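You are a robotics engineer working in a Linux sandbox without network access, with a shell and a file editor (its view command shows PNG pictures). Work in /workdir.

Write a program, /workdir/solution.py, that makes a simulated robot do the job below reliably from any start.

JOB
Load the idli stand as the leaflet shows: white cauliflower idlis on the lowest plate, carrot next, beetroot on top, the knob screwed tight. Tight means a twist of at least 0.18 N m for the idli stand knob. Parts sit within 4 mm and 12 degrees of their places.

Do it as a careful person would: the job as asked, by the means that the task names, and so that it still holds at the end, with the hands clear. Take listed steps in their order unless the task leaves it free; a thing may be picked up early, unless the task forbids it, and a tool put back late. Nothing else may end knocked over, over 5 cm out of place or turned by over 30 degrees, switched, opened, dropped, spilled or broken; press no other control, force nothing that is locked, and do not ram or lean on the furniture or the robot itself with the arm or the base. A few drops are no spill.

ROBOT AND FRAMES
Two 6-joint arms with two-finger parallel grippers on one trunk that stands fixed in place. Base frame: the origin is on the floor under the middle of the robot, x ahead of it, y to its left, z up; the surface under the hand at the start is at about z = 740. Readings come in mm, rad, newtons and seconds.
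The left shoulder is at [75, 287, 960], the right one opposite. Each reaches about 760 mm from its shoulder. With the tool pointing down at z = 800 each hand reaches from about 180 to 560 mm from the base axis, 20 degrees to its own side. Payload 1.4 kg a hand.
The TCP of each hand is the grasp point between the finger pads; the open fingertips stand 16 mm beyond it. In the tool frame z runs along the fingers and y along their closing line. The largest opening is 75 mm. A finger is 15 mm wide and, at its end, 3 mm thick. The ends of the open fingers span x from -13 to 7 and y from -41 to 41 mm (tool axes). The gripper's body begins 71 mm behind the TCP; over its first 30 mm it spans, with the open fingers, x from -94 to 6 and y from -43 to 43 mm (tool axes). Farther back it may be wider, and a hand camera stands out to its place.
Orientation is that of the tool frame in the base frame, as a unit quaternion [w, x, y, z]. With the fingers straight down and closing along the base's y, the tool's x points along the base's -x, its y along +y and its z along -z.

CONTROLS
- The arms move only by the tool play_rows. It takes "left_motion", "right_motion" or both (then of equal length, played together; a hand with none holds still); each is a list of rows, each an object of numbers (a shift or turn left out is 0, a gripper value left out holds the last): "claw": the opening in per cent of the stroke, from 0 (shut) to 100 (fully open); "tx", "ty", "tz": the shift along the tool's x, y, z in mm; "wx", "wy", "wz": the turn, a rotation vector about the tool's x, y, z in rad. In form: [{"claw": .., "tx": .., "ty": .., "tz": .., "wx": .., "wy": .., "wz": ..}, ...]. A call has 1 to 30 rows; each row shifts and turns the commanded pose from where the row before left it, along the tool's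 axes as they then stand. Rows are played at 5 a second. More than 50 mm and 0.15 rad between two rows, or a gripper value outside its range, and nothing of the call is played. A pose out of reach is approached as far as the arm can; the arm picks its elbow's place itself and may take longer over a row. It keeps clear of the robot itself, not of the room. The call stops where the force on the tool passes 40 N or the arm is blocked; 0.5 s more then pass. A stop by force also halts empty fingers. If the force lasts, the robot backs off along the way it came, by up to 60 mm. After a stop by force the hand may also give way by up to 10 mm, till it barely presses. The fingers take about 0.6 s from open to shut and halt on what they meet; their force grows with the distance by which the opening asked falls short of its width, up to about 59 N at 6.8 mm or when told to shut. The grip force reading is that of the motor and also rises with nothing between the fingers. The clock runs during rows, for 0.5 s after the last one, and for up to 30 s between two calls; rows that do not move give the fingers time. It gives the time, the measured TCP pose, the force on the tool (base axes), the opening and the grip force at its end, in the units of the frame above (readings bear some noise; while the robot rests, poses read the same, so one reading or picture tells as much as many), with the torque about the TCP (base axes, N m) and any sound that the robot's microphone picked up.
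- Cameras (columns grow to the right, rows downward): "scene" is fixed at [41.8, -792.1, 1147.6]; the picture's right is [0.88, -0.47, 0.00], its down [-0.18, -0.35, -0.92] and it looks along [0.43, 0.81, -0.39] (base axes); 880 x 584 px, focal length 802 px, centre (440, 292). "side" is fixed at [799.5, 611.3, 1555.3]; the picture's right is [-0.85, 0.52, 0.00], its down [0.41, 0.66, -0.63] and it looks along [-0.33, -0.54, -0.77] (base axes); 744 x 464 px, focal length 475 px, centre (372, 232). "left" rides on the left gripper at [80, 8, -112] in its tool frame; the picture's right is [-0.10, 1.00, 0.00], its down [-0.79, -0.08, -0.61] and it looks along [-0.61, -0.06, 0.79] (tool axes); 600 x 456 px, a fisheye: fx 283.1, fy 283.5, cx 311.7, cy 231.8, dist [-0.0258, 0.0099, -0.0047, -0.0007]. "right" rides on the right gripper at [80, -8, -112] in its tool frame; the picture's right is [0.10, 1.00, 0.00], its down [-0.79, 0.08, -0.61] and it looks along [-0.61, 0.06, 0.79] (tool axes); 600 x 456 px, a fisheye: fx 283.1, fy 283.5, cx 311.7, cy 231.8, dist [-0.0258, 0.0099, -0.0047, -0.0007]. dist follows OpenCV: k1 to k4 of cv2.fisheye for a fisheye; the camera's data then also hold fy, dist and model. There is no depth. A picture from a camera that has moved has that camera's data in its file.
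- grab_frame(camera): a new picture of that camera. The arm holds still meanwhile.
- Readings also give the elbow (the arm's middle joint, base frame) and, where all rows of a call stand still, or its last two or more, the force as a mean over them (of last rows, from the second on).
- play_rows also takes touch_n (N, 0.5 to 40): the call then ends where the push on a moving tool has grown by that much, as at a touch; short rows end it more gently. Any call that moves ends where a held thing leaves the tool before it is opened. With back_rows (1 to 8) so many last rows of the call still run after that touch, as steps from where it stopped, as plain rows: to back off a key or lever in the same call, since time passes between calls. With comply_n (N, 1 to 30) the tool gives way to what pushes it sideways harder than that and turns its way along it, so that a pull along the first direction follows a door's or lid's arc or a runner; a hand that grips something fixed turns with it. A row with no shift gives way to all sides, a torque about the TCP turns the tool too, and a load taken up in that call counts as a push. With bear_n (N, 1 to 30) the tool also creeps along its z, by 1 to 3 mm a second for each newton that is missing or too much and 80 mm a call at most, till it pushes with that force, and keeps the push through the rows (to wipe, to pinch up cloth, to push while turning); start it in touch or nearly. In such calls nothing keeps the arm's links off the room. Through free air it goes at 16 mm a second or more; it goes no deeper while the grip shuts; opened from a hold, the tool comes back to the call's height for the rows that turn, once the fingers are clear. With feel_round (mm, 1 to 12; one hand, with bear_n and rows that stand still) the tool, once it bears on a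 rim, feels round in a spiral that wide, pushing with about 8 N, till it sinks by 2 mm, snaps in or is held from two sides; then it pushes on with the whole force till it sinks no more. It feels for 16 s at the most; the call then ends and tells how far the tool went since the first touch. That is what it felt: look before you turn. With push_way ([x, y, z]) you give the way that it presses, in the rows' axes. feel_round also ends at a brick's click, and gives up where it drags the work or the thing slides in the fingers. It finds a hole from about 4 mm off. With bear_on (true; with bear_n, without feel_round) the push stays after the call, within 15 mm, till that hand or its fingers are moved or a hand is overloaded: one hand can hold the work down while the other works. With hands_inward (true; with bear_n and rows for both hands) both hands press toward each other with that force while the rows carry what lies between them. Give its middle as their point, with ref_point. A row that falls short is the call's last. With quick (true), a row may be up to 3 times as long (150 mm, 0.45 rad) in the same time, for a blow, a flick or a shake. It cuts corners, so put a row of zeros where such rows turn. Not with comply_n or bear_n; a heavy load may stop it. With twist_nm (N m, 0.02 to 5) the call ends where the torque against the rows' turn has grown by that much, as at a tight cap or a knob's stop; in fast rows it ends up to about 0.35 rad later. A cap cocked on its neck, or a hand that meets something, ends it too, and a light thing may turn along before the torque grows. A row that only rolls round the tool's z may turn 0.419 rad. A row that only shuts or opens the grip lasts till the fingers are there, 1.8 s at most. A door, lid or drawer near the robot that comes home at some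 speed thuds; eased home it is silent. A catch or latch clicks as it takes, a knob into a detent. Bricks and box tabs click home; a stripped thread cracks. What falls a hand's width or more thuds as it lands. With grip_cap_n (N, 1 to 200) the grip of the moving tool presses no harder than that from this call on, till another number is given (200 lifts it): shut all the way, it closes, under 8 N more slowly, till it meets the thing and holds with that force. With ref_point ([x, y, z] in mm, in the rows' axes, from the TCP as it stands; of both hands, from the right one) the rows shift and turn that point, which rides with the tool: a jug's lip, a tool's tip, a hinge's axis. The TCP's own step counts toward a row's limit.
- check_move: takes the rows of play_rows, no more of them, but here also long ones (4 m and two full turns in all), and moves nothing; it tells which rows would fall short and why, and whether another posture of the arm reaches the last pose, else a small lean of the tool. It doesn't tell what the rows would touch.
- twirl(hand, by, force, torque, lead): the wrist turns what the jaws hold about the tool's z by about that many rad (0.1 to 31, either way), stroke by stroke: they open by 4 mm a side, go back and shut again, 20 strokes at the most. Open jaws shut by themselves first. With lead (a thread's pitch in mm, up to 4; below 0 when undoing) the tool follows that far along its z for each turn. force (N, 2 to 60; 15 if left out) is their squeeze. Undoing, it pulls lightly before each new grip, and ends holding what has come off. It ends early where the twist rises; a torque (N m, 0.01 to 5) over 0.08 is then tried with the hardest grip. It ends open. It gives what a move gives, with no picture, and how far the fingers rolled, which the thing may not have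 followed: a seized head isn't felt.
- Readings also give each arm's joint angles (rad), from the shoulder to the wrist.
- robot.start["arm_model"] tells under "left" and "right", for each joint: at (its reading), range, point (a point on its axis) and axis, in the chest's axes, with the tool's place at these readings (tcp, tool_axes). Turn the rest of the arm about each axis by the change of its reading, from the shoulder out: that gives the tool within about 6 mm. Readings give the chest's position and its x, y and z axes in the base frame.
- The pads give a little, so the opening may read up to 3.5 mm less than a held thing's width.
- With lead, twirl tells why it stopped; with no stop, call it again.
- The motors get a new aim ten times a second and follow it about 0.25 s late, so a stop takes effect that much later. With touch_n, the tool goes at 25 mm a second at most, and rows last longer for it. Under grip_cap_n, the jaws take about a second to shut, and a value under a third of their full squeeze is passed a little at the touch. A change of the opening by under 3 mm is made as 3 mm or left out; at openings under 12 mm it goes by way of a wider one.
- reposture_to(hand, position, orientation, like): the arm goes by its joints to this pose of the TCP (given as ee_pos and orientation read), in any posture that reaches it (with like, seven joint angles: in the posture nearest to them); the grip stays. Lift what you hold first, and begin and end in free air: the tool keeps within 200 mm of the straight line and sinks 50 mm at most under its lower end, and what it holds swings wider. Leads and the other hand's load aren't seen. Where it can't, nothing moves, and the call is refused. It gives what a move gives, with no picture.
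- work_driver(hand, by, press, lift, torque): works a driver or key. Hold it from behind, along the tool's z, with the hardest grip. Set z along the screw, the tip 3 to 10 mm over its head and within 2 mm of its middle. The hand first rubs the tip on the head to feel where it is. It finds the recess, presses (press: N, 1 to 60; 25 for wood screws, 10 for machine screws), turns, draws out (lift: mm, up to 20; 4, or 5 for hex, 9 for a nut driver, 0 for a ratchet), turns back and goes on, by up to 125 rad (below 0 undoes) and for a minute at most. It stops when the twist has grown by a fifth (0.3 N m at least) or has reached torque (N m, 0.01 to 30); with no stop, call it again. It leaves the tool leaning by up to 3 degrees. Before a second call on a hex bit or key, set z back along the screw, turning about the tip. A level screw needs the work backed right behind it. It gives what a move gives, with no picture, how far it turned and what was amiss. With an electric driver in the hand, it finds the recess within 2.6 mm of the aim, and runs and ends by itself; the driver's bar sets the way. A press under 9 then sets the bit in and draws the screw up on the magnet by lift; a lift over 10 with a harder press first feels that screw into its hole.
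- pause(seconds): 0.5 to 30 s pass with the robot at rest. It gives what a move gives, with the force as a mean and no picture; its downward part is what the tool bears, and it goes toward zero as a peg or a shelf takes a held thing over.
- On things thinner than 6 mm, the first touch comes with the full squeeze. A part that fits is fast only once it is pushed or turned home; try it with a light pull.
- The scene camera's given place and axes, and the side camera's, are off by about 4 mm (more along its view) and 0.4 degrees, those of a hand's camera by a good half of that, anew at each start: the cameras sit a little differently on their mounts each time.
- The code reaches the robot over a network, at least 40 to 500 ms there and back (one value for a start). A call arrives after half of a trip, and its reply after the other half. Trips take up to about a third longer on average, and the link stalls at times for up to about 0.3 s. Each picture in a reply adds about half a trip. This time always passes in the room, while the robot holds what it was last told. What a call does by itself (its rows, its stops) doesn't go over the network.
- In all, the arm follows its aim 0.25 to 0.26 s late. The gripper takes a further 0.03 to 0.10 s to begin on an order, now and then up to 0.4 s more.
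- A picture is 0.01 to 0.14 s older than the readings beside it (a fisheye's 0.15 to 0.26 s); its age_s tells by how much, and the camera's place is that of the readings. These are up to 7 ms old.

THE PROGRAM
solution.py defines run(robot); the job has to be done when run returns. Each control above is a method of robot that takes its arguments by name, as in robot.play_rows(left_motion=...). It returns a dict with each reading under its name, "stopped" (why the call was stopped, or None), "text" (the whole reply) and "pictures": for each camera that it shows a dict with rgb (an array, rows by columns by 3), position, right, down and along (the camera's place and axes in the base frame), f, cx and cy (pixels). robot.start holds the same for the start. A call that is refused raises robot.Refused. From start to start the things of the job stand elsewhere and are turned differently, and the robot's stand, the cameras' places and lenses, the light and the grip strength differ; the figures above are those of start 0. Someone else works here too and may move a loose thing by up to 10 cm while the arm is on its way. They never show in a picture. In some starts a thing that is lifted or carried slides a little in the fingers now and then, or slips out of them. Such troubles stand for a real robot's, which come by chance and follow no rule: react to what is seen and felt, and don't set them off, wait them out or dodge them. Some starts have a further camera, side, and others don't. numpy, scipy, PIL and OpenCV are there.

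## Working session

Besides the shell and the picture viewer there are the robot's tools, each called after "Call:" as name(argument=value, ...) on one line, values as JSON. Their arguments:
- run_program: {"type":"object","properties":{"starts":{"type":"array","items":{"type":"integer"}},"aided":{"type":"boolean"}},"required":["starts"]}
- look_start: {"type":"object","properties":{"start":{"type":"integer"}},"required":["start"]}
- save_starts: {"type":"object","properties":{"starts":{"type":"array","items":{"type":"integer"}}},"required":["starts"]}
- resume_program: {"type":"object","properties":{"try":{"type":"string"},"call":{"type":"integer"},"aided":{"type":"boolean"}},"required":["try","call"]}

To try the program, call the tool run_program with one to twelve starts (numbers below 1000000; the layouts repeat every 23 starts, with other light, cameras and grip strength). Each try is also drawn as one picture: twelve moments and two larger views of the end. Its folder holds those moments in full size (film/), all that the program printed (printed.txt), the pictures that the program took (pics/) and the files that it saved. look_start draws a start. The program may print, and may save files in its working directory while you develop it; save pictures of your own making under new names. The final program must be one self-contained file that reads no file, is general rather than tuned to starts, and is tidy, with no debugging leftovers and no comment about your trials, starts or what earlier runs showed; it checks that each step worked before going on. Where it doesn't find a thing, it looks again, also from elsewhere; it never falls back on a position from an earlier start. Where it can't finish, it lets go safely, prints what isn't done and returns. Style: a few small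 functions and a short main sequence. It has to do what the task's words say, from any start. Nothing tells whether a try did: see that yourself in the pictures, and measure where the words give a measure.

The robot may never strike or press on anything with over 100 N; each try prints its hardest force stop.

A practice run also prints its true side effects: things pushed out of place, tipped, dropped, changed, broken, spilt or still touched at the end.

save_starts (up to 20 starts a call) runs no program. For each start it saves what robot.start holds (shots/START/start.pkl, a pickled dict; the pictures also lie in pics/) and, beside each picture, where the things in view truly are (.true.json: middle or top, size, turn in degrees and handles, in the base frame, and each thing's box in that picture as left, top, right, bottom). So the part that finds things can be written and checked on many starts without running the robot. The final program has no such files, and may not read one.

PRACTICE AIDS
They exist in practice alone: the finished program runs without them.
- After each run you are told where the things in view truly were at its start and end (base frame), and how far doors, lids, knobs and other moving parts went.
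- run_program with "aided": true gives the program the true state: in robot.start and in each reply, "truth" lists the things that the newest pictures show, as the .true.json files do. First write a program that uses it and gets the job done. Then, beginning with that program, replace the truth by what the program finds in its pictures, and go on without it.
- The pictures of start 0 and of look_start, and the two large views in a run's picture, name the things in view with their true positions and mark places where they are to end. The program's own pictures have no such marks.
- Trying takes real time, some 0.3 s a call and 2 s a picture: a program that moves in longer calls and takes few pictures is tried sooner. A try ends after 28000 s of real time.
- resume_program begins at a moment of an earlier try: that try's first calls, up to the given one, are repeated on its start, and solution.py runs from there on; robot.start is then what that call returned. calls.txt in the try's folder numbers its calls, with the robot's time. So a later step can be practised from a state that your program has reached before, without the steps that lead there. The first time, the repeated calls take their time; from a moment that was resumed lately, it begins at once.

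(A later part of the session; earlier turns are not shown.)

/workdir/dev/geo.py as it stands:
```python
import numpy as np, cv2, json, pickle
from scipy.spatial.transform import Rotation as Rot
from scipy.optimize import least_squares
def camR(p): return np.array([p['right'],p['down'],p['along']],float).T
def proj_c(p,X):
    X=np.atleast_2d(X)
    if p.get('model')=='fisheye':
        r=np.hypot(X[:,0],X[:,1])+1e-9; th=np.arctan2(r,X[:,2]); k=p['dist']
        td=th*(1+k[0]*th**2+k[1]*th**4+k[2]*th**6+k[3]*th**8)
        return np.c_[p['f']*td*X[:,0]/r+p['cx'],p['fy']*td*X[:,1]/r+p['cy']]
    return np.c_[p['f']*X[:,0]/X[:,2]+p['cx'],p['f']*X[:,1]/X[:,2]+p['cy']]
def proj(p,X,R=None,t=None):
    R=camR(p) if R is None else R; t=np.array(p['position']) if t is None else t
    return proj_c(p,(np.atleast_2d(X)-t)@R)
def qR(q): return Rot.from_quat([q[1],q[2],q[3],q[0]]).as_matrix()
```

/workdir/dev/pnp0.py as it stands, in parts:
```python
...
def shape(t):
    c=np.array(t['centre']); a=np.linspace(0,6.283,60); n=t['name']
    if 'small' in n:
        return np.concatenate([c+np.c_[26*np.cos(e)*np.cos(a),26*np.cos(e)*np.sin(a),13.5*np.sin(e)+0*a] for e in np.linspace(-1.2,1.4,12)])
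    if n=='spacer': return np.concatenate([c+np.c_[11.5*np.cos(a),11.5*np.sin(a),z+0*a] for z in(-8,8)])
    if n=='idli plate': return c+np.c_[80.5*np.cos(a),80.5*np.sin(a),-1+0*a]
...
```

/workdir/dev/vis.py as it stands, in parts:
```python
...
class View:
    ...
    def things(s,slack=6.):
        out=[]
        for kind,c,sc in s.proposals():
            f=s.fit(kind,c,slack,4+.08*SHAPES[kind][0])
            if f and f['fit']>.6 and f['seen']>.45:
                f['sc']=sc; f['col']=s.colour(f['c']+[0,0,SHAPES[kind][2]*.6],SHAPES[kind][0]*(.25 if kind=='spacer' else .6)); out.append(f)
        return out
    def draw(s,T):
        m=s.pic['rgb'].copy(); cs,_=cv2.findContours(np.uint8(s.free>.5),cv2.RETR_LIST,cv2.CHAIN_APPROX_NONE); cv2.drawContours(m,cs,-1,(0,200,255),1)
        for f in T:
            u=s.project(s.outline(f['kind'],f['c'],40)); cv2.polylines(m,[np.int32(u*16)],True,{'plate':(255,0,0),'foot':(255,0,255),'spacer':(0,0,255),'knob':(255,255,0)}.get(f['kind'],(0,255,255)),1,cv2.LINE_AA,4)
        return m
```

```bash
cd /workdir; cat > dev/pp.py <<'E'
import sys,time,itertools; sys.path.insert(0,'/workdir/dev')
from geo import *; from vis import *; from kin import *; from sheet import *
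np.set_printoptions(precision=2,suppress=True,linewidth=200)
def kind(n): return 'idli' if 'small' in n else 'plate' if 'plate' in n else 'foot' if 'foot' in n else n
def pnp(v,obs,M,t0,R0):
    Ws=[np.linalg.cholesky(np.linalg.inv(o[3]+.1*np.eye(3))).T for o in obs]
    def res(x):
        R=Rot.from_rotvec(x[:3]).as_matrix()@R0; t=t0+x[3:]
        return np.r_[np.ravel([W@((M[o[0]][1]-t)@R-o[2]) for o,W in zip(obs,Ws)]),x[:3]/.05,x[3:]/12]
    r=least_squares(res,np.zeros(6),loss='soft_l1',x_scale=[.01]*3+[1]*3)
    return t0+r.x[3:],Rot.from_rotvec(r.x[:3]).as_matrix()@R0,r
def measure(run):
    L=[e for e in pickle.load(open(run+'/log.pkl','rb')) if e['kind']=='pic' and e['cam']!='scene']
    T=pickle.load(open(run+'/start.pkl','rb'))['truth']; T=T['things'] if isinstance(T,dict) else T
    M=[(kind(t['name']),np.r_[t['centre'][:2],SHAPES[kind(t['name'])][1]]) for t in T]
    out=[]; ims=[]
    for e in L:
        arm=e['arm']; side=1 if arm=='left' else -1
        r=e['r']; p,R=np.array(r[arm+'_ee_pos']),qR(r[arm+'_orientation']); v=View(e['pic'],r[arm+'_finger_gap'],p,R)
        mR=R.T@v.R; mt=R.T@(v.t-p); q=ik(side,p,R); t0,R0=v.t.copy(),v.R.copy()
        F=v.things(15); best=[]
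        for f in F:
            for k,m in M:
                if k==f['kind'] and np.linalg.norm(m-f['c'])<55:
                    d=m-f['c']; A={}
                    for g in F:
                        for j,(k2,m2) in enumerate(M):
                            if k2==g['kind'] and np.linalg.norm(g['c']+d-m2)<12+.06*np.linalg.norm(m2-m): A[j]=(j,k2,(g['c']-v.t)@v.R,v.R.T@g['cov']@v.R)
                    if len(A)>len(best): best=list(A.values())
        if len(best)<3: continue
        obs=best
        for it in range(3):
            v.t,v.R,rr=pnp(v,obs,M,t0,R0); obs=[]; T=[]
            for j,(k,m) in enumerate(M):
                if np.hypot(*(m-v.t)[:2])>1.5*(v.t[2]-750): continue
                f=v.fit(k,m,6,5)
                if f and f['fit']>.75 and f['seen']>.6 and np.linalg.norm(f['c']-m)<20: obs.append((j,k,(f['c']-v.t)@v.R,v.R.T@f['cov']@v.R,f['rms'])); T.append(f)
            if len(obs)<3: break
        if len(obs)<3: continue
        Rt=v.R@mR.T; pt=v.t-Rt@mt; qt=ik(side,pt,Rt); qc=ik(side,e['cp'],e['cR'])
        if qt is None: continue
        out.append(dict(arm=arm,side=side,q=q,qc=qc,x=qt-q,mt=mt,mR=mR,obs=obs,tag=e['tag'],dp=pt-p,dw=Rot.from_matrix(Rt@R.T).as_rotvec(),res=rr.fun[:-6],R=R,p=p)); ims.append(v.draw(T))
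    pickle.dump((M,out),open(run+'/meas.pkl','wb'))
for s in sys.argv[1:]: measure(s)
E
(python3 dev/pp.py runs/004_start0 runs/004_start2 & python3 dev/pp.py runs/004_start1; wait)
python3 - <<'E'
import pickle,numpy as np
np.set_printoptions(precision=1,suppress=True,linewidth=220,sign=' ')
M,P=pickle.load(open('/workdir/runs/004_start0/meas.pkl','rb'))
for p in P:
    print(p['arm'][0],p['tag'][0],len(p['obs']),'%.1f'%np.sqrt(np.mean(p['res']**2)),np.degrees(p['q']).round(),'dq',np.degrees(p['x']),'dp',p['dp'],'dw_tool',np.degrees(p['R'].T@p['dw']),''.join('+' if x>0 else '-' for x in p['qc']-p['q']))
E
```

```text
l r 9 0.7 [  36.   20.   73.   71.  102.   40.] dq [-0.4  3.5 -4.8  4.7  1.5 -0.8] dp [ 3.6  7.1 -1.8] dw_tool [-3.4  1.7  1.1] ++-+++
l r 5 0.5 [  23.   16.   87.   74.   74.  102.] dq [-0.7  2.9 -3.6  4.3  1.4 -1. ] dp [ 1.6  7.7 -4. ] dw_tool [-3.  -2.1 -0.5] --+--+
l r 3 1.1 [ -0.  13. 110.  42.  94.  16.] dq [ 0.4  1.2 -0.9  1.5  1.   0.2] dp [-3.   0.8 -3.4] dw_tool [-1.4  1.5  0.3] +++---
l r 4 1.0 [  2.  18.  90.  71.  89. -46.] dq [-0.1  2.8 -3.5  3.6  0.4 -0.1] dp [ 0.4  1.6  0.9] dw_tool [ 1.7  2.3  0. ] +++---
l h 4 1.0 [  3.  18.  90.  71.  89. -46.] dq [ 0.2  2.6 -3.1  3.3  0.3 -0.2] dp [-0.   0.   0.1] dw_tool [ 1.8  2.1  0.3] --+---
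l h 4 0.9 [  2.  17.  90.  71.  88. -47.] dq [-0.1  2.5 -3.2  3.3  0.2 -0.3] dp [ 0.1  1.6  0.5] dw_tool [ 1.8  2.   0. ] ++-+++
l r 3 0.9 [-25.  16.  93.  74.  78.  79.] dq [ 0.6  2.1 -2.4  3.2  0.3  0.2] dp [-1.4 -3.7 -0.5] dw_tool [-3.   0.2 -0.2] --+--+
l r 4 1.2 [ -9.   4. 107.  48.  87.  -7.] dq [ 0.9  1.5 -1.5  2.5  1.2  0.9] dp [-3.5 -2.9 -2.7] dw_tool [-0.6  2.7 -0.2] +-+-+-
l r 8 0.9 [ 18.  27.  63.  79.  87. -16.] dq [ 0.1  5.7 -9.   7.   1.3 -0.1] dp [ 4.1  2.4  1.1] dw_tool [-0.2  4.  -0. ] ++-++-
l r 4 1.1 [ 18.  14. 107.  59.  90. -24.] dq [-0.3  1.3 -1.7  2.3  0.7 -0.6] dp [-0.5  4.3  1.7] dw_tool [ 0.2  2.1  0.3] -++-+-
l r 3 1.3 [-18.  -5. 120.  64.  84.  92.] dq [ 1.3  0.6  0.1  1.3  0.8  1. ] dp [-5.2 -4.8 -3.6] dw_tool [-2.  -0.9  0.1] -++--+
l r 12 0.7 [  41.   31.   64.   73.  102.   43.] dq [-0.5  3.7 -5.3  5.2  1.7 -0.8] dp [ 4.   8.8 -2.5] dw_tool [-3.7  1.4  1.1] +-+-++
l r 4 0.8 [ 13. -18. 128.  56. 108.  48.] dq [ 1.3  2.2 -0.6  1.3  2.   1.1] dp [-2.2  0.7 -4.6] dw_tool [-2.8  0.3  1. ] --+-+-
l r 10 0.5 [ 41.  19.  86.  74.  68.  93.] dq [-0.8  3.1 -4.1  5.1  2.3 -1.1] dp [ 6.   9.1 -4.1] dw_tool [-3.4 -2.4 -1.1] --+---
l r 9 0.6 [ 55.  18.  83.  83. 105. -79.] dq [-0.9  2.7 -2.9  3.5  1.5 -0.9] dp [ 6.5  6.6  0.6] dw_tool [ 3.1  2.1  0.9] +-+-+-
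l r 3 1.3 [  14.    9.  112.   55.  105.   77.] dq [ 0.9  1.5 -1.3  2.3  1.9  0.3] dp [-3.3  2.  -1.7] dw_tool [-2.5 -1.4  1.2] -++--+
l r 7 1.1 [ 43.   5. 123.  50. 113. -93.] dq [-1.   2.3 -2.6  3.3  1.  -1.3] dp [ 4.4  5.8  1.9] dw_tool [ 3.2  0.8  1.6] +++-+-
l r 6 0.7 [ 38.  20.  77.  76.  83. -44.] dq [ 0.2  2.8 -3.6  4.1  2.  -0.1] dp [ 1.2  5.2 -0.2] dw_tool [ 0.9  3.7 -0.1] --+--+
l h 7 0.7 [ 38.  20.  77.  76.  83. -43.] dq [ 0.2  2.9 -3.5  4.   2.  -0. ] dp [ 1.2  4.9 -1. ] dw_tool [ 0.8  3.7 -0.2] --+---
l h 6 0.7 [ 38.  19.  77.  75.  82. -44.] dq [-0.2  2.9 -3.7  4.1  1.8 -0.2] dp [ 2.5  6.7 -0.5] dw_tool [ 0.9  3.6 -0.5] ++-+++
r r 8 0.7 [  36.   12.  102.   63.   97.   71.] dq [-1.6  1.6 -1.5  2.1 -0.1  1.1] dp [ 3.9 -7.1 -2.1] dw_tool [ 2.2  0.9  2.4] +++-++
r r 14 0.6 [ 29.  13.  86.  69.  95.  24.] dq [-0.6  1.3 -1.   1.6 -0.2  1.9] dp [-0.6 -2.3 -2.5] dw_tool [ 0.7  1.8  2.3] -+----
r r 8 0.8 [  16.   13.  118.   50.   94.   96.] dq [-1.6  1.5 -1.5  1.8 -0.3  1. ] dp [ 2.8 -7.2 -1.4] dw_tool [ 1.9  0.1  2.4] -++--+
r r 13 0.6 [  37.  -10.  122.   63.  109. -102.] dq [-1.8 -0.4  1.2  0.5 -0.6  0.9] dp [ -5.1 -11.8  -5.7] dw_tool [-1.8 -0.8  2.2] -++-+-
r r 7 0.8 [ 42.   7. 117.  48.  85. -36.] dq [-1.4  0.4 -0.   2.1 -0.5  1.1] dp [ -4.2 -10.   -1.4] dw_tool [-1.6  1.6  2.7] +++--+
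r r 12 0.6 [  56.   17.   86.   65.  104.   48.] dq [-1.3  0.9  0.1  1.3 -0.2  1.2] dp [ 2.9 -8.3 -6.3] dw_tool [ 1.9  1.6  2. ] +-+-++
r h 12 0.7 [  56.   18.   86.   65.  105.   48.] dq [-1.   0.9  0.1  1.2 -0.1  1.4] dp [ 1.6 -7.3 -6.6] dw_tool [ 1.9  1.6  1.7] --+---
r h 12 0.6 [  56.   16.   87.   64.  104.   48.] dq [-1.4  0.9  0.1  1.3 -0.2  1.2] dp [ 3.  -8.5 -6.2] dw_tool [ 1.9  1.6  2. ] ++-+++
r r 10 0.7 [  15.   27.   66.   82.   80.  111.] dq [-1.2  3.3 -4.7  4.2 -0.4  1.3] dp [ 5.3 -7.1 -2.7] dw_tool [ 2.5 -0.7  2.9] -+-+-+
r r 11 0.7 [  3.  13. 108.  52.  88. -12.] dq [-0.9  1.3 -1.4  1.7 -1.5  1.8] dp [-1.2  1.1 -0.6] dw_tool [-1.7  1.2  2.7] -++-+-
r r 6 0.6 [ 40.  29.  65.  74.  84. -26.] dq [-0.5  1.1 -0.9  2.3  0.   2.3] dp [-4.  -5.9 -3.4] dw_tool [-0.9  2.2  3. ] +-+---
r r 8 0.7 [48. 27. 71. 77. 89. -6.] dq [-0.8  1.3 -0.9  2.2 -0.1  1.9] dp [-1.5 -6.5 -3. ] dw_tool [-0.3  2.6  2.8] +-+-++
r r 5 0.7 [ 43.  12. 100.  65.  77. -78.] dq [-1.5  0.6 -0.3  2.7 -0.7  1. ] dp [ -4.  -12.3  -2. ] dw_tool [-2.7 -0.   3.2] --+---
r r 14 0.6 [ 36.  21.  78.  76.  94.  41.] dq [-0.7  1.5 -1.3  1.9 -0.1  1.7] dp [ 0.8 -3.4 -2.6] dw_tool [ 1.3  1.6  2.3] --+-++
r h 14 0.6 [ 36.  22.  78.  76.  95.  42.] dq [-0.8  1.5 -1.3  1.9 -0.   1.7] dp [ 1.3 -3.7 -3.1] dw_tool [ 1.5  1.6  2.3] --+---
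r h 14 0.6 [ 35.  20.  79.  75.  94.  41.] dq [-1.1  1.5 -1.2  1.8 -0.1  1.7] dp [ 2.  -4.8 -2.9] dw_tool [ 1.4  1.6  2.6] ++-+++
r r 9 0.7 [ 17.  -0. 101.  80.  80. -92.] dq [-1.7  2.  -1.7  2.7 -0.9  0.8] dp [-2.9 -6.  -0.8] dw_tool [-2.5 -1.1  3. ] --+---
r r 7 0.7 [   1.    4.  119.   55.   95.   73.] dq [-1.1  2.3 -2.3  2.  -0.7  1.6] dp [ 3.9 -2.9 -0.2] dw_tool [ 1.8  1.2  2.6] -++-++
r r 6 0.6 [ 20.  22. 108.  47. 104. -97.] dq [-0.8  0.6 -0.1  1.3 -0.5  1.9] dp [-6.4 -6.2 -4. ] dw_tool [-1.9 -0.7  2.2] +++-+-
r r 9 0.4 [ -1. -18. 128.  63.  71. 110.] dq [-2.4  2.9 -1.7  1.9 -0.8 -0.1] dp [ 4.4 -7.7 -1.8] dw_tool [ 2.2 -0.2  3.2] --+--+
r r 15 0.7 [ 42.  24.  68.  81.  99.  56.] dq [-1.1  1.3 -0.9  1.6 -0.   1.7] dp [ 2.8 -5.9 -4.2] dw_tool [ 1.9  1.1  2.4] +++-+-
r r 10 0.5 [-18.  -9. 125.  65.  81.  84.] dq [-1.   3.  -2.2  1.5 -0.8  1.7] dp [ 5.5 -3.3 -0.2] dw_tool [ 2.  1.  3.] -++--+
r h 9 0.5 [-17.  -8. 125.  64.  81.  85.] dq [-0.7  3.  -2.2  1.5 -0.8  1.9] dp [ 5.6 -2.5 -0.5] dw_tool [ 2.1  0.9  3. ] --+---
r h 9 0.5 [-18. -10. 126.  64.  80.  85.] dq [-1.   2.9 -2.1  1.3 -0.8  1.8] dp [ 5.8 -3.5 -0.2] dw_tool [ 1.8  1.   3.2] ++-+++
r r 7 0.8 [  11.    1.  131.   48.   78.   88.] dq [-2.1  2.2 -1.9  2.2 -0.2  0.7] dp [ 4.2 -7.7 -1.2] dw_tool [ 2.   0.3  3.2] -++---
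r r 6 0.5 [ 31.  25.  74.  80.  69.  89.] dq [-1.1  1.9 -2.   2.8  0.5  1.6] dp [ 5.2 -7.  -3.8] dw_tool [ 2.1 -0.5  3.6] +++--+
r r 6 0.6 [ 35.  30.  63.  70.  83. -20.] dq [-0.5  1.2 -1.1  2.3 -0.2  2.2] dp [-3.8 -4.7 -3.7] dw_tool [-0.8  2.1  3. ] +-+-+-
r r 8 0.6 [ -7.  15. 108.  56.  90.   6.] dq [-1.   1.5 -1.4  1.2 -1.8  1.5] dp [ 1.5  1.3 -1.1] dw_tool [-1.6  1.5  2.5] -++-++
r r 9 0.7 [-17.  11. 129.  41.  74.  81.] dq [-0.6  2.7 -3.   2.9 -0.9  2. ] dp [ 5.4 -1.8  0.7] dw_tool [ 2.1  1.2  3.2] -++--+
r r 5 0.7 [ -2.  23. 115.  47.  69.  74.] dq [-1.5  2.5 -3.1  3.3 -0.8  1.3] dp [ 5.6 -6.   0.7] dw_tool [ 1.6  1.5  3.7] -++---
r h 5 0.7 [ -2.  24. 116.  47.  69.  74.] dq [-1.3  2.8 -3.3  3.4 -0.9  1.1] dp [ 5.6 -4.4  0.2] dw_tool [ 1.8  1.6  3.4] ------
r h 5 0.7 [ -3.  23. 116.  47.  68.  73.] dq [-1.5  2.6 -3.3  3.3 -0.9  1.2] dp [ 6.6 -5.9  0.7] dw_tool [ 1.5  1.6  3.6] ++-+++
```

```bash
cd /workdir; cat > dev/ba2.py <<'E'
import sys,time; sys.path.insert(0,'/workdir/dev')
from geo import *; from kin import *
np.set_printoptions(precision=2,suppress=True,linewidth=200)
KS=['plate','foot','idli','spacer']
def frames(side,q):
    A=rz(-side*q[0]); p=np.array([60,300*side,960.]); o=[(p,np.array([0,0,-side*1.]),A)]
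    p=p+A@[20,0,0]; A=A@ry(q[1]); o.append((p,A[:,1],A)); p=p+A@[0,0,L1]
    A=A@ry(q[2]); o.append((p,A[:,1],A)); p=p+A@ry(-B2)@[0,0,L2]
    A=A@ry(q[3]); o.append((p,A[:,1],A)); p=p+A@[0,0,L3]
    A=A@rx(-side*(q[4]-np.pi/2)); o.append((p,-side*A[:,0],A)); A=A@rz(-side*q[5]); o.append((p,-side*A[:,2],A))
    return o,p+A@[OX,0,L4],A
def basis(p,model):
    side,q=p['side'],p['q']; o,t,R=frames(side,q)
    tw=lambda c,a:np.r_[np.cross(a,t-c),a]
    J=np.array([tw(c,a) for c,a,_ in o]).T
    cm=[(o[1][0]+o[2][0])/2,(o[2][0]+o[3][0])/2,o[4][0],t-R@[44,0,110]]; ms=[1.3,1.0,.6,.7]; first=[1,2,3,5]
    g=np.array([sum(m*np.dot(np.cross(c-o[j][0],[0,0,-9.8e-3]),o[j][1]) for c,m,f in zip(cm,ms,first) if f>=j) for j in range(6)])
    b=np.clip((p['qc']-q)/.005,-1,1)
    B=[('off',J,.04)]
    if 'B' in model: B+=[('base t',np.eye(6)[:,:3],5),('base r',np.array([tw(o[0][0],a) for a in np.eye(3)[:2]]).T,.01)]
    if 'L' in model: B+=[('len',np.array([np.r_[d/np.linalg.norm(d),0,0,0] for d in(o[2][0]-o[1][0],o[3][0]-o[2][0],o[4][0]-o[3][0])]).T,3)]
    if 'g' in model: B+=[('grav',(J*g)[:,1:5],.02)]
    if 'b' in model: B+=[('back',J*b,.004)]
    if 's' in model: B+=[('sign',(J*np.tanh(g*20))[:,3:5],.005)]
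    if 'k' in model: B+=[('gain',J*(q-[0,.3,1.6,1.1,1.57,0]),.02)]
    if 'T' in model: B+=[('twist',np.array([tw(o[j][0],o[j][2][:,k]) for j,k in((1,0),(1,2),(3,0),(3,2))]).T,.01)]
    return B,t,R
def solve(run,model,verbose=False):
    M,P=pickle.load(open(run+'/meas.pkl','rb'))
    for p in P:
        p['W']=[np.linalg.cholesky(np.linalg.inv(o[3])).T for o in p['obs']]; B,p['t0'],p['R0']=basis(p,model); p['F']=np.hstack([b[1] for b in B])
    sg=np.concatenate([[b[2]]*b[1].shape[1] for b in B]); nf=len(sg); na=nf+6; n=2*na+2*len(M)+8
    sig=np.r_[(list(sg)+[.005]*3+[3]*3)*2,[.35]*(2*len(M)),[1]*4,[.02]*4]; x=np.zeros(n)
    def res(x):
        out=[]; lm=x[2*na:-8].reshape(-1,2)
        for p in P:
            y=x[:na] if p['side']==1 else x[na:2*na]; d=p['F']@y[:nf]
            R=Rot.from_rotvec(d[3:]).as_matrix()@p['R0']; t=p['t0']+d[:3]+R@(p['mt']+y[-3:]); R=R@Rot.from_rotvec(y[-6:-3]).as_matrix()@p['mR']
            for (j,k,o,C,_),W in zip(p['obs'],p['W']):
                i=KS.index(k); out.append(W@((M[j][1]+[*lm[j],x[-8+i]]-t)@R-o*(1+x[-4+i])))
        return np.r_[np.ravel(out),x/sig]
    for it in range(5):
        e=res(x); J=np.array([(res(x+d)-e)*100 for d in np.diag(sig)/100]).T; w=1/np.sqrt(1+(e/3)**2*(it>1)); w[-n:]=1
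        H=J.T@(w[:,None]*J); x=x-sig*np.linalg.solve(H,J.T@(w*e))
    e=res(x); sd=sig*np.sqrt(np.diag(np.linalg.inv(H)))
    print(run[-6:],model,'rms',np.sqrt(np.mean(e**2)).round(3),'med',np.median(abs(e)).round(3),'dz',x[-8:-4],'scale%',100*x[-4:])
    if verbose:
        for a in(0,1):
            y=x[a*na:(a+1)*na]; i=0; s=''
            for nm,F,sg in B: k=F.shape[1]; s+=f' {nm} {y[i:i+k]*(57.3 if sg<1 else 1)}'; i+=k
            print('  ',s,'mount',np.degrees(y[-6:-3]),y[-3:])
if __name__=='__main__':
  for run in sys.argv[2:]:
    for m in sys.argv[1].split(','): solve(run,m.strip('!'),'!' in m)
E
python3 dev/ba2.py ',B!,g,k,L,BL,Bg,Bb,Bgb!,BgbL,Bgbk,BgbsLkT!' runs/004_start0
```

```text
start0  rms 6.641 med 1.867 dz [-2.89 -4.3  -4.18 -3.01] scale% [ 2.23 -0.43  2.84  0.01]
start0 B rms 2.756 med 1.015 dz [ 1.58  0.6  -0.18 -1.57] scale% [ 1.2  -0.99  1.6  -0.58]
    off [ 0.16  1.69 -0.22  3.32  0.9   0.21] base t [12.41 -0.65 -5.46] base r [-0.13 -1.52] mount [-0.24 -0.21  0.21] [-0.74 -0.18 -6.51]
    off [ 0.1   1.17  0.62  1.65 -0.96  2.3 ] base t [ 8.97 -7.06 -5.33] base r [ 0.15 -1.48] mount [-0.01 -0.23  0.56] [-1.18  3.77 -4.16]
start0 g rms 6.618 med 1.831 dz [-3.28 -5.56 -5.16 -3.83] scale% [ 2.48 -0.21  2.93  0.08]
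start0 k rms 6.469 med 1.724 dz [-0.75 -2.99 -3.82 -2.22] scale% [ 0.69 -1.58  2.24 -0.68]
start0 L rms 6.66 med 1.812 dz [-0.02 -1.88 -1.08  0.49] scale% [ 2.38 -0.29  3.02  0.1 ]
start0 BL rms 2.708 med 0.92 dz [ 1.49  0.62 -0.09 -1.52] scale% [ 0.9  -1.32  1.21 -0.94]
start0 Bg rms 2.596 med 0.887 dz [ 1.37  0.68 -0.07 -1.6 ] scale% [ 0.81 -1.43  1.04 -1.11]
start0 Bb rms 2.188 med 0.663 dz [ 1.19  0.55  0.12 -1.38] scale% [ 1.2  -1.02  1.6  -0.67]
start0 Bgb rms 2.022 med 0.607 dz [ 1.08  0.61  0.15 -1.43] scale% [ 0.77 -1.42  1.16 -1.12]
    off [ 0.13  0.62 -0.67  3.2   0.88  0.08] base t [13.65 -2.23 -4.61] base r [-0.16 -1.45] grav [0.07 0.21 0.32 1.02] back [-0.18  0.    0.05  0.01 -0.04 -0.04] mount [-0.24 -0.1   0.16] [-2.27 -0.5  -3.58]
    off [ 0.16  0.09  0.91  1.67 -0.89  2.46] base t [10.11 -5.79 -5.68] base r [-0.02 -1.42] grav [0.07 0.02 0.23 0.74] back [-0.13 -0.01  0.04  0.03 -0.02 -0.03] mount [-0.05 -0.16  0.44] [-2.09  3.31 -2.44]
start0 BgbL rms 1.998 med 0.576 dz [ 1.19  0.68  0.12 -1.46] scale% [ 0.78 -1.36  1.3  -1.01]
start0 Bgbk rms 1.974 med 0.579 dz [ 1.11  0.65  0.09 -1.48] scale% [ 0.8  -1.38  1.25 -1.04]
start0 BgbsLkT rms 1.771 med 0.53 dz [ 1.22  0.53  0.08 -1.37] scale% [ 0.92 -1.35  1.24 -1.04]
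    off [-0.1   1.76  0.27  1.66  2.01 -0.04] base t [13.55 -2.12  0.65] base r [-0.02 -1.34] len [-0.59  0.87 -3.1 ] grav [-0.11  0.3   0.6   0.2 ] back [-0.17  0.02  0.06 -0.   -0.04 -0.05] sign [ 0.06 -0.04] gain [ 0.01  1.15  0.02  0.86 -0.57 -0.  ] twist [-0.14 -0.24  0.91  0.07] mount [-0.14 -0.19  0.03] [-1.44 -0.2  -2.55]
    off [-0.35 -1.62  1.2   2.26 -0.42  2.33] base t [ 10.51  -5.79 -11.9 ] base r [-0.04 -1.36] len [ 0.13  0.03 -4.03] grav [ 0.31 -0.16 -0.2  -0.96] back [-0.13 -0.02  0.02  0.01 -0.02 -0.02] sign [0.   0.03] gain [ 0.04 -1.27  0.28  0.03 -0.56 -0.03] twist [-0.07  0.39 -0.5   0.06] mount [-0.02 -0.2   0.41] [-1.86  3.35 -2.41]
```

```bash
cd /workdir; ls -la . dev runs; cat dev/kin.py dev/geo.py dev/lib0.py
```

```text
.:
total 36
drwxr-xr-x  8 agent agent 4096 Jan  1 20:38 .
drwxr-xr-x 22 root  root  4096 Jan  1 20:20 ..
drwxr-xr-x  3 agent agent 4096 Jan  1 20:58 dev
drwxr-xr-x  2 agent agent 4096 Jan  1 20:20 pics
drwxr-xr-x  8 agent agent 4096 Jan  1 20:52 runs
drwxr-xr-x 42 agent agent 4096 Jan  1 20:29 shots
-rw-r--r--  1 agent agent 1613 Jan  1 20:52 solution.py
drwxr-xr-x  3 agent agent 4096 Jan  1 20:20 start0
drwxr-xr-x  2 agent agent 4096 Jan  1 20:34 tmp

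dev:
total 68
drwxr-xr-x 3 agent agent 4096 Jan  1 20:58 .
drwxr-xr-x 8 agent agent 4096 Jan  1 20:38 ..
drwxr-xr-x 2 agent agent 4096 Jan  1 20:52 __pycache__
-rw-r--r-- 1 agent agent  722 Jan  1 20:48 an1.py
-rw-r--r-- 1 agent agent 1114 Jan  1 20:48 an2.py
-rw-r--r-- 1 agent agent 2377 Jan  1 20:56 ba1.py
-rw-r--r-- 1 agent agent 3381 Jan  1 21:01 ba2.py
-rw-r--r-- 1 agent agent  790 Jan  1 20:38 geo.py
-rw-r--r-- 1 agent agent 1591 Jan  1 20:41 kin.py
-rw-r--r-- 1 agent agent 2758 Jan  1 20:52 lib0.py
-rw-r--r-- 1 agent agent 1482 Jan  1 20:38 pnp0.py
-rw-r--r-- 1 agent agent 2690 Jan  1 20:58 pp.py
-rw-r--r-- 1 agent agent  586 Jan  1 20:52 sheet.py
-rw-r--r-- 1 agent agent  840 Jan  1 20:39 t_kin.py
-rw-r--r-- 1 agent agent  750 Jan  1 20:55 t_vis.py
-rw-r--r-- 1 agent agent 6538 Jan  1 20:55 vis.py

runs:
total 32
drwxr-xr-x 8 agent agent 4096 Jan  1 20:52 .
drwxr-xr-x 8 agent agent 4096 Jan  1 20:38 ..
drwxr-xr-x 4 agent agent 4096 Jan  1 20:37 003_start0
drwxr-xr-x 4 agent agent 4096 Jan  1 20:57 004_start0
drwxr-xr-x 4 agent agent 4096 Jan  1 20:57 004_start1
drwxr-xr-x 4 agent agent 4096 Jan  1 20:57 004_start2
drwxr-xr-x 4 agent agent 4096 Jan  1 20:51 005_start0
drwxr-xr-x 4 agent agent 4096 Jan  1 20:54 006_start0
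import numpy as np
from scipy.spatial.transform import Rotation as Rot
def rx(a): c,s=np.cos(a),np.sin(a); return np.array([[1,0,0],[0,c,-s],[0,s,c]])
def ry(a): c,s=np.cos(a),np.sin(a); return np.array([[c,0,s],[0,1,0],[-s,0,c]])
def rz(a): c,s=np.cos(a),np.sin(a); return np.array([[c,-s,0],[s,c,0],[0,0,1]])
L1,L2,B2,L3,L4,OX=264.,252.25,0.2402,74.,166.3,44.
LO=np.array([-2.583,-1.536,0.035,-1.536,0.035,-2.059]); HI=np.array([3.019,2.059,3.054,1.536,3.107,2.059])
def fk(side,q):
    # side +1 left, -1 right
    A=rz(-side*q[0]); p=np.array([60,300*side,960.])+A@[20,0,0]
    A=A@ry(q[1]); p=p+A@[0,0,L1]
    A=A@ry(q[2]); p=p+A@ry(-B2)@[0,0,L2]
    A=A@ry(q[3]); p=p+A@[0,0,L3]
    A=A@rx(-side*(q[4]-np.pi/2))@rz(-side*q[5])
    return p+A@[OX,0,L4],A
def ik(side,p,R):
    w=p-R@[OX,0,L4]-[60,300*side,960.]
    az=np.arctan2(w[1],w[0]); M=rz(-az)@R
    z=M[:,2]; pitch=np.arctan2(z[0],z[2])%(2*np.pi); a=-np.arcsin(np.clip(z[1],-1,1))
    N=(ry(pitch)@rx(a)).T@M; b=np.arctan2(N[1,0],N[0,0])
    r=np.hypot(w[0],w[1])-20-L3*np.sin(pitch); h=w[2]-L3*np.cos(pitch)
    c=(r*r+h*h-L1*L1-L2*L2)/(2*L1*L2)
    if abs(c)>1: return None
    e=np.arccos(c); q2=np.arctan2(r,h)-np.arctan2(L2*np.sin(e),L1+L2*c); q3=e+B2
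    return np.array([-side*az,q2,q3,pitch-q2-q3,np.pi/2-side*a,-side*b])
def tool(psi,theta=0.):
    # psi: azimuth of tool x ; theta>0 : tool x points upward
    return rz(psi)@ry(-theta)@np.diag([1.,-1,-1])
def margin(side,p,R):
    q=ik(side,np.array(p,float),R)
    if q is None: return -1
    lo=LO.copy(); lo[2]=0.24+0.35
    return min((q-lo).min(),(HI-q).min())
import numpy as np, cv2, json, pickle
from scipy.spatial.transform import Rotation as Rot
from scipy.optimize import least_squares
def camR(p): return np.array([p['right'],p['down'],p['along']],float).T
def proj_c(p,X):
    X=np.atleast_2d(X)
    if p.get('model')=='fisheye':
        r=np.hypot(X[:,0],X[:,1])+1e-9; th=np.arctan2(r,X[:,2]); k=p['dist']
        td=th*(1+k[0]*th**2+k[1]*th**4+k[2]*th**6+k[3]*th**8)
        return np.c_[p['f']*td*X[:,0]/r+p['cx'],p['fy']*td*X[:,1]/r+p['cy']]
    return np.c_[p['f']*X[:,0]/X[:,2]+p['cx'],p['f']*X[:,1]/X[:,2]+p['cy']]
def proj(p,X,R=None,t=None):
    R=camR(p) if R is None else R; t=np.array(p['position']) if t is None else t
    return proj_c(p,(np.atleast_2d(X)-t)@R)
def qR(q): return Rot.from_quat([q[1],q[2],q[3],q[0]]).as_matrix()
import sys, pickle; sys.path.insert(0,'/workdir/dev')
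from kin import *; from geo import *
LOG=[]
def quat(R): x,y,z,w=Rot.from_matrix(R).as_quat(); return [float(w),float(x),float(y),float(z)]
class Arm:
    def __init__(s,robot,name):
        s.robot,s.name,s.side=robot,name,1 if name=='left' else -1
        s.note(robot.start); s.cp,s.cR=s.p.copy(),s.R.copy(); s.truth=robot.start.get('truth')
    def note(s,r):
        s.r=r; s.p=np.array(r[s.name+'_ee_pos']); s.R=qR(r[s.name+'_orientation']); s.q=np.delete(r[s.name+'_joint angles'],2)
    def log(s,kind,**k):
        LOG.append(dict(kind=kind,arm=s.name,cp=s.cp.copy(),cR=s.cR.copy(),r={a:b for a,b in s.r.items() if a not in('pictures','text','truth')},**k))
    def sync(s,p,R):
        s.note(s.robot.reposture_to(hand=s.name,position=[float(x) for x in p],orientation=quat(R))); s.cp,s.cR=np.array(p,float),R; s.log('sync')
    def play(s,poses,claw=None,**kw):
        rows=[]
        for p,R in poses:
            if margin(s.side,p,R)<0.02: print('INFEASIBLE',s.name,p,ik(s.side,np.array(p,float),R))
            d=s.cR.T@(p-s.cp); w=Rot.from_matrix(s.cR.T@R).as_rotvec()
            rows.append(dict(zip(('tx','ty','tz','wx','wy','wz'),map(float,np.r_[d,w])))); s.cp,s.cR=np.array(p,float),R
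            if claw is not None: rows[-1]['claw']=claw
        for i in range(0,len(rows),30):
            s.note(s.robot.play_rows(**{s.name+'_motion':rows[i:i+30]},**kw))
            if s.r['stopped']: print('stopped',s.r['stopped']); break
        if np.linalg.norm(s.p-s.cp)>14 or s.r['stopped']:
            print('OFF',s.name,s.cp,s.p,[l for l in s.r['text'].split('\n') if not l.startswith(('left_','right_','chest'))],[k for k in s.r if not k.startswith(('left_','right_','chest'))]); s.cp,s.cR=s.p.copy(),s.R.copy()
        s.log('move'); return s.r
    def jpath(s,p,R,step=40):
        a,b=ik(s.side,s.cp,s.cR),ik(s.side,np.array(p,float),R); n=1
        while True:
            P=[fk(s.side,a+(b-a)*k/n) for k in range(n+1)]
            if all(np.linalg.norm(u[0]-v[0])<step and Rot.from_matrix(u[1].T@v[1]).magnitude()<.14 for u,v in zip(P,P[1:])): return P[1:]
            n+=1
    def line(s,p,step=30):
        p=np.array(p,float); n=int(np.linalg.norm(p-s.cp)//step)+1
        return [(s.cp+(p-s.cp)*k/n,s.cR) for k in range(1,n+1)]
    def go(s,p,R,**k): P=s.jpath(p,R); return s.play(P+P[-1:],**k)
    def to(s,p,step=30,**k): P=s.line(p,step); return s.play(P+P[-1:],**k)
    def claw(s,v,**k): return s.play([(s.cp,s.cR)],claw=v,**k)
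    def pic(s,tag='',cam=None):
        r=s.robot.grab_frame(camera=cam or s.name); p=r['pictures'][cam or s.name]; s.log('pic',pic=p,tag=tag,cam=cam or s.name,truth=r.get('truth')); return p
def save(): pickle.dump(LOG,open('log.pkl','wb'))
```

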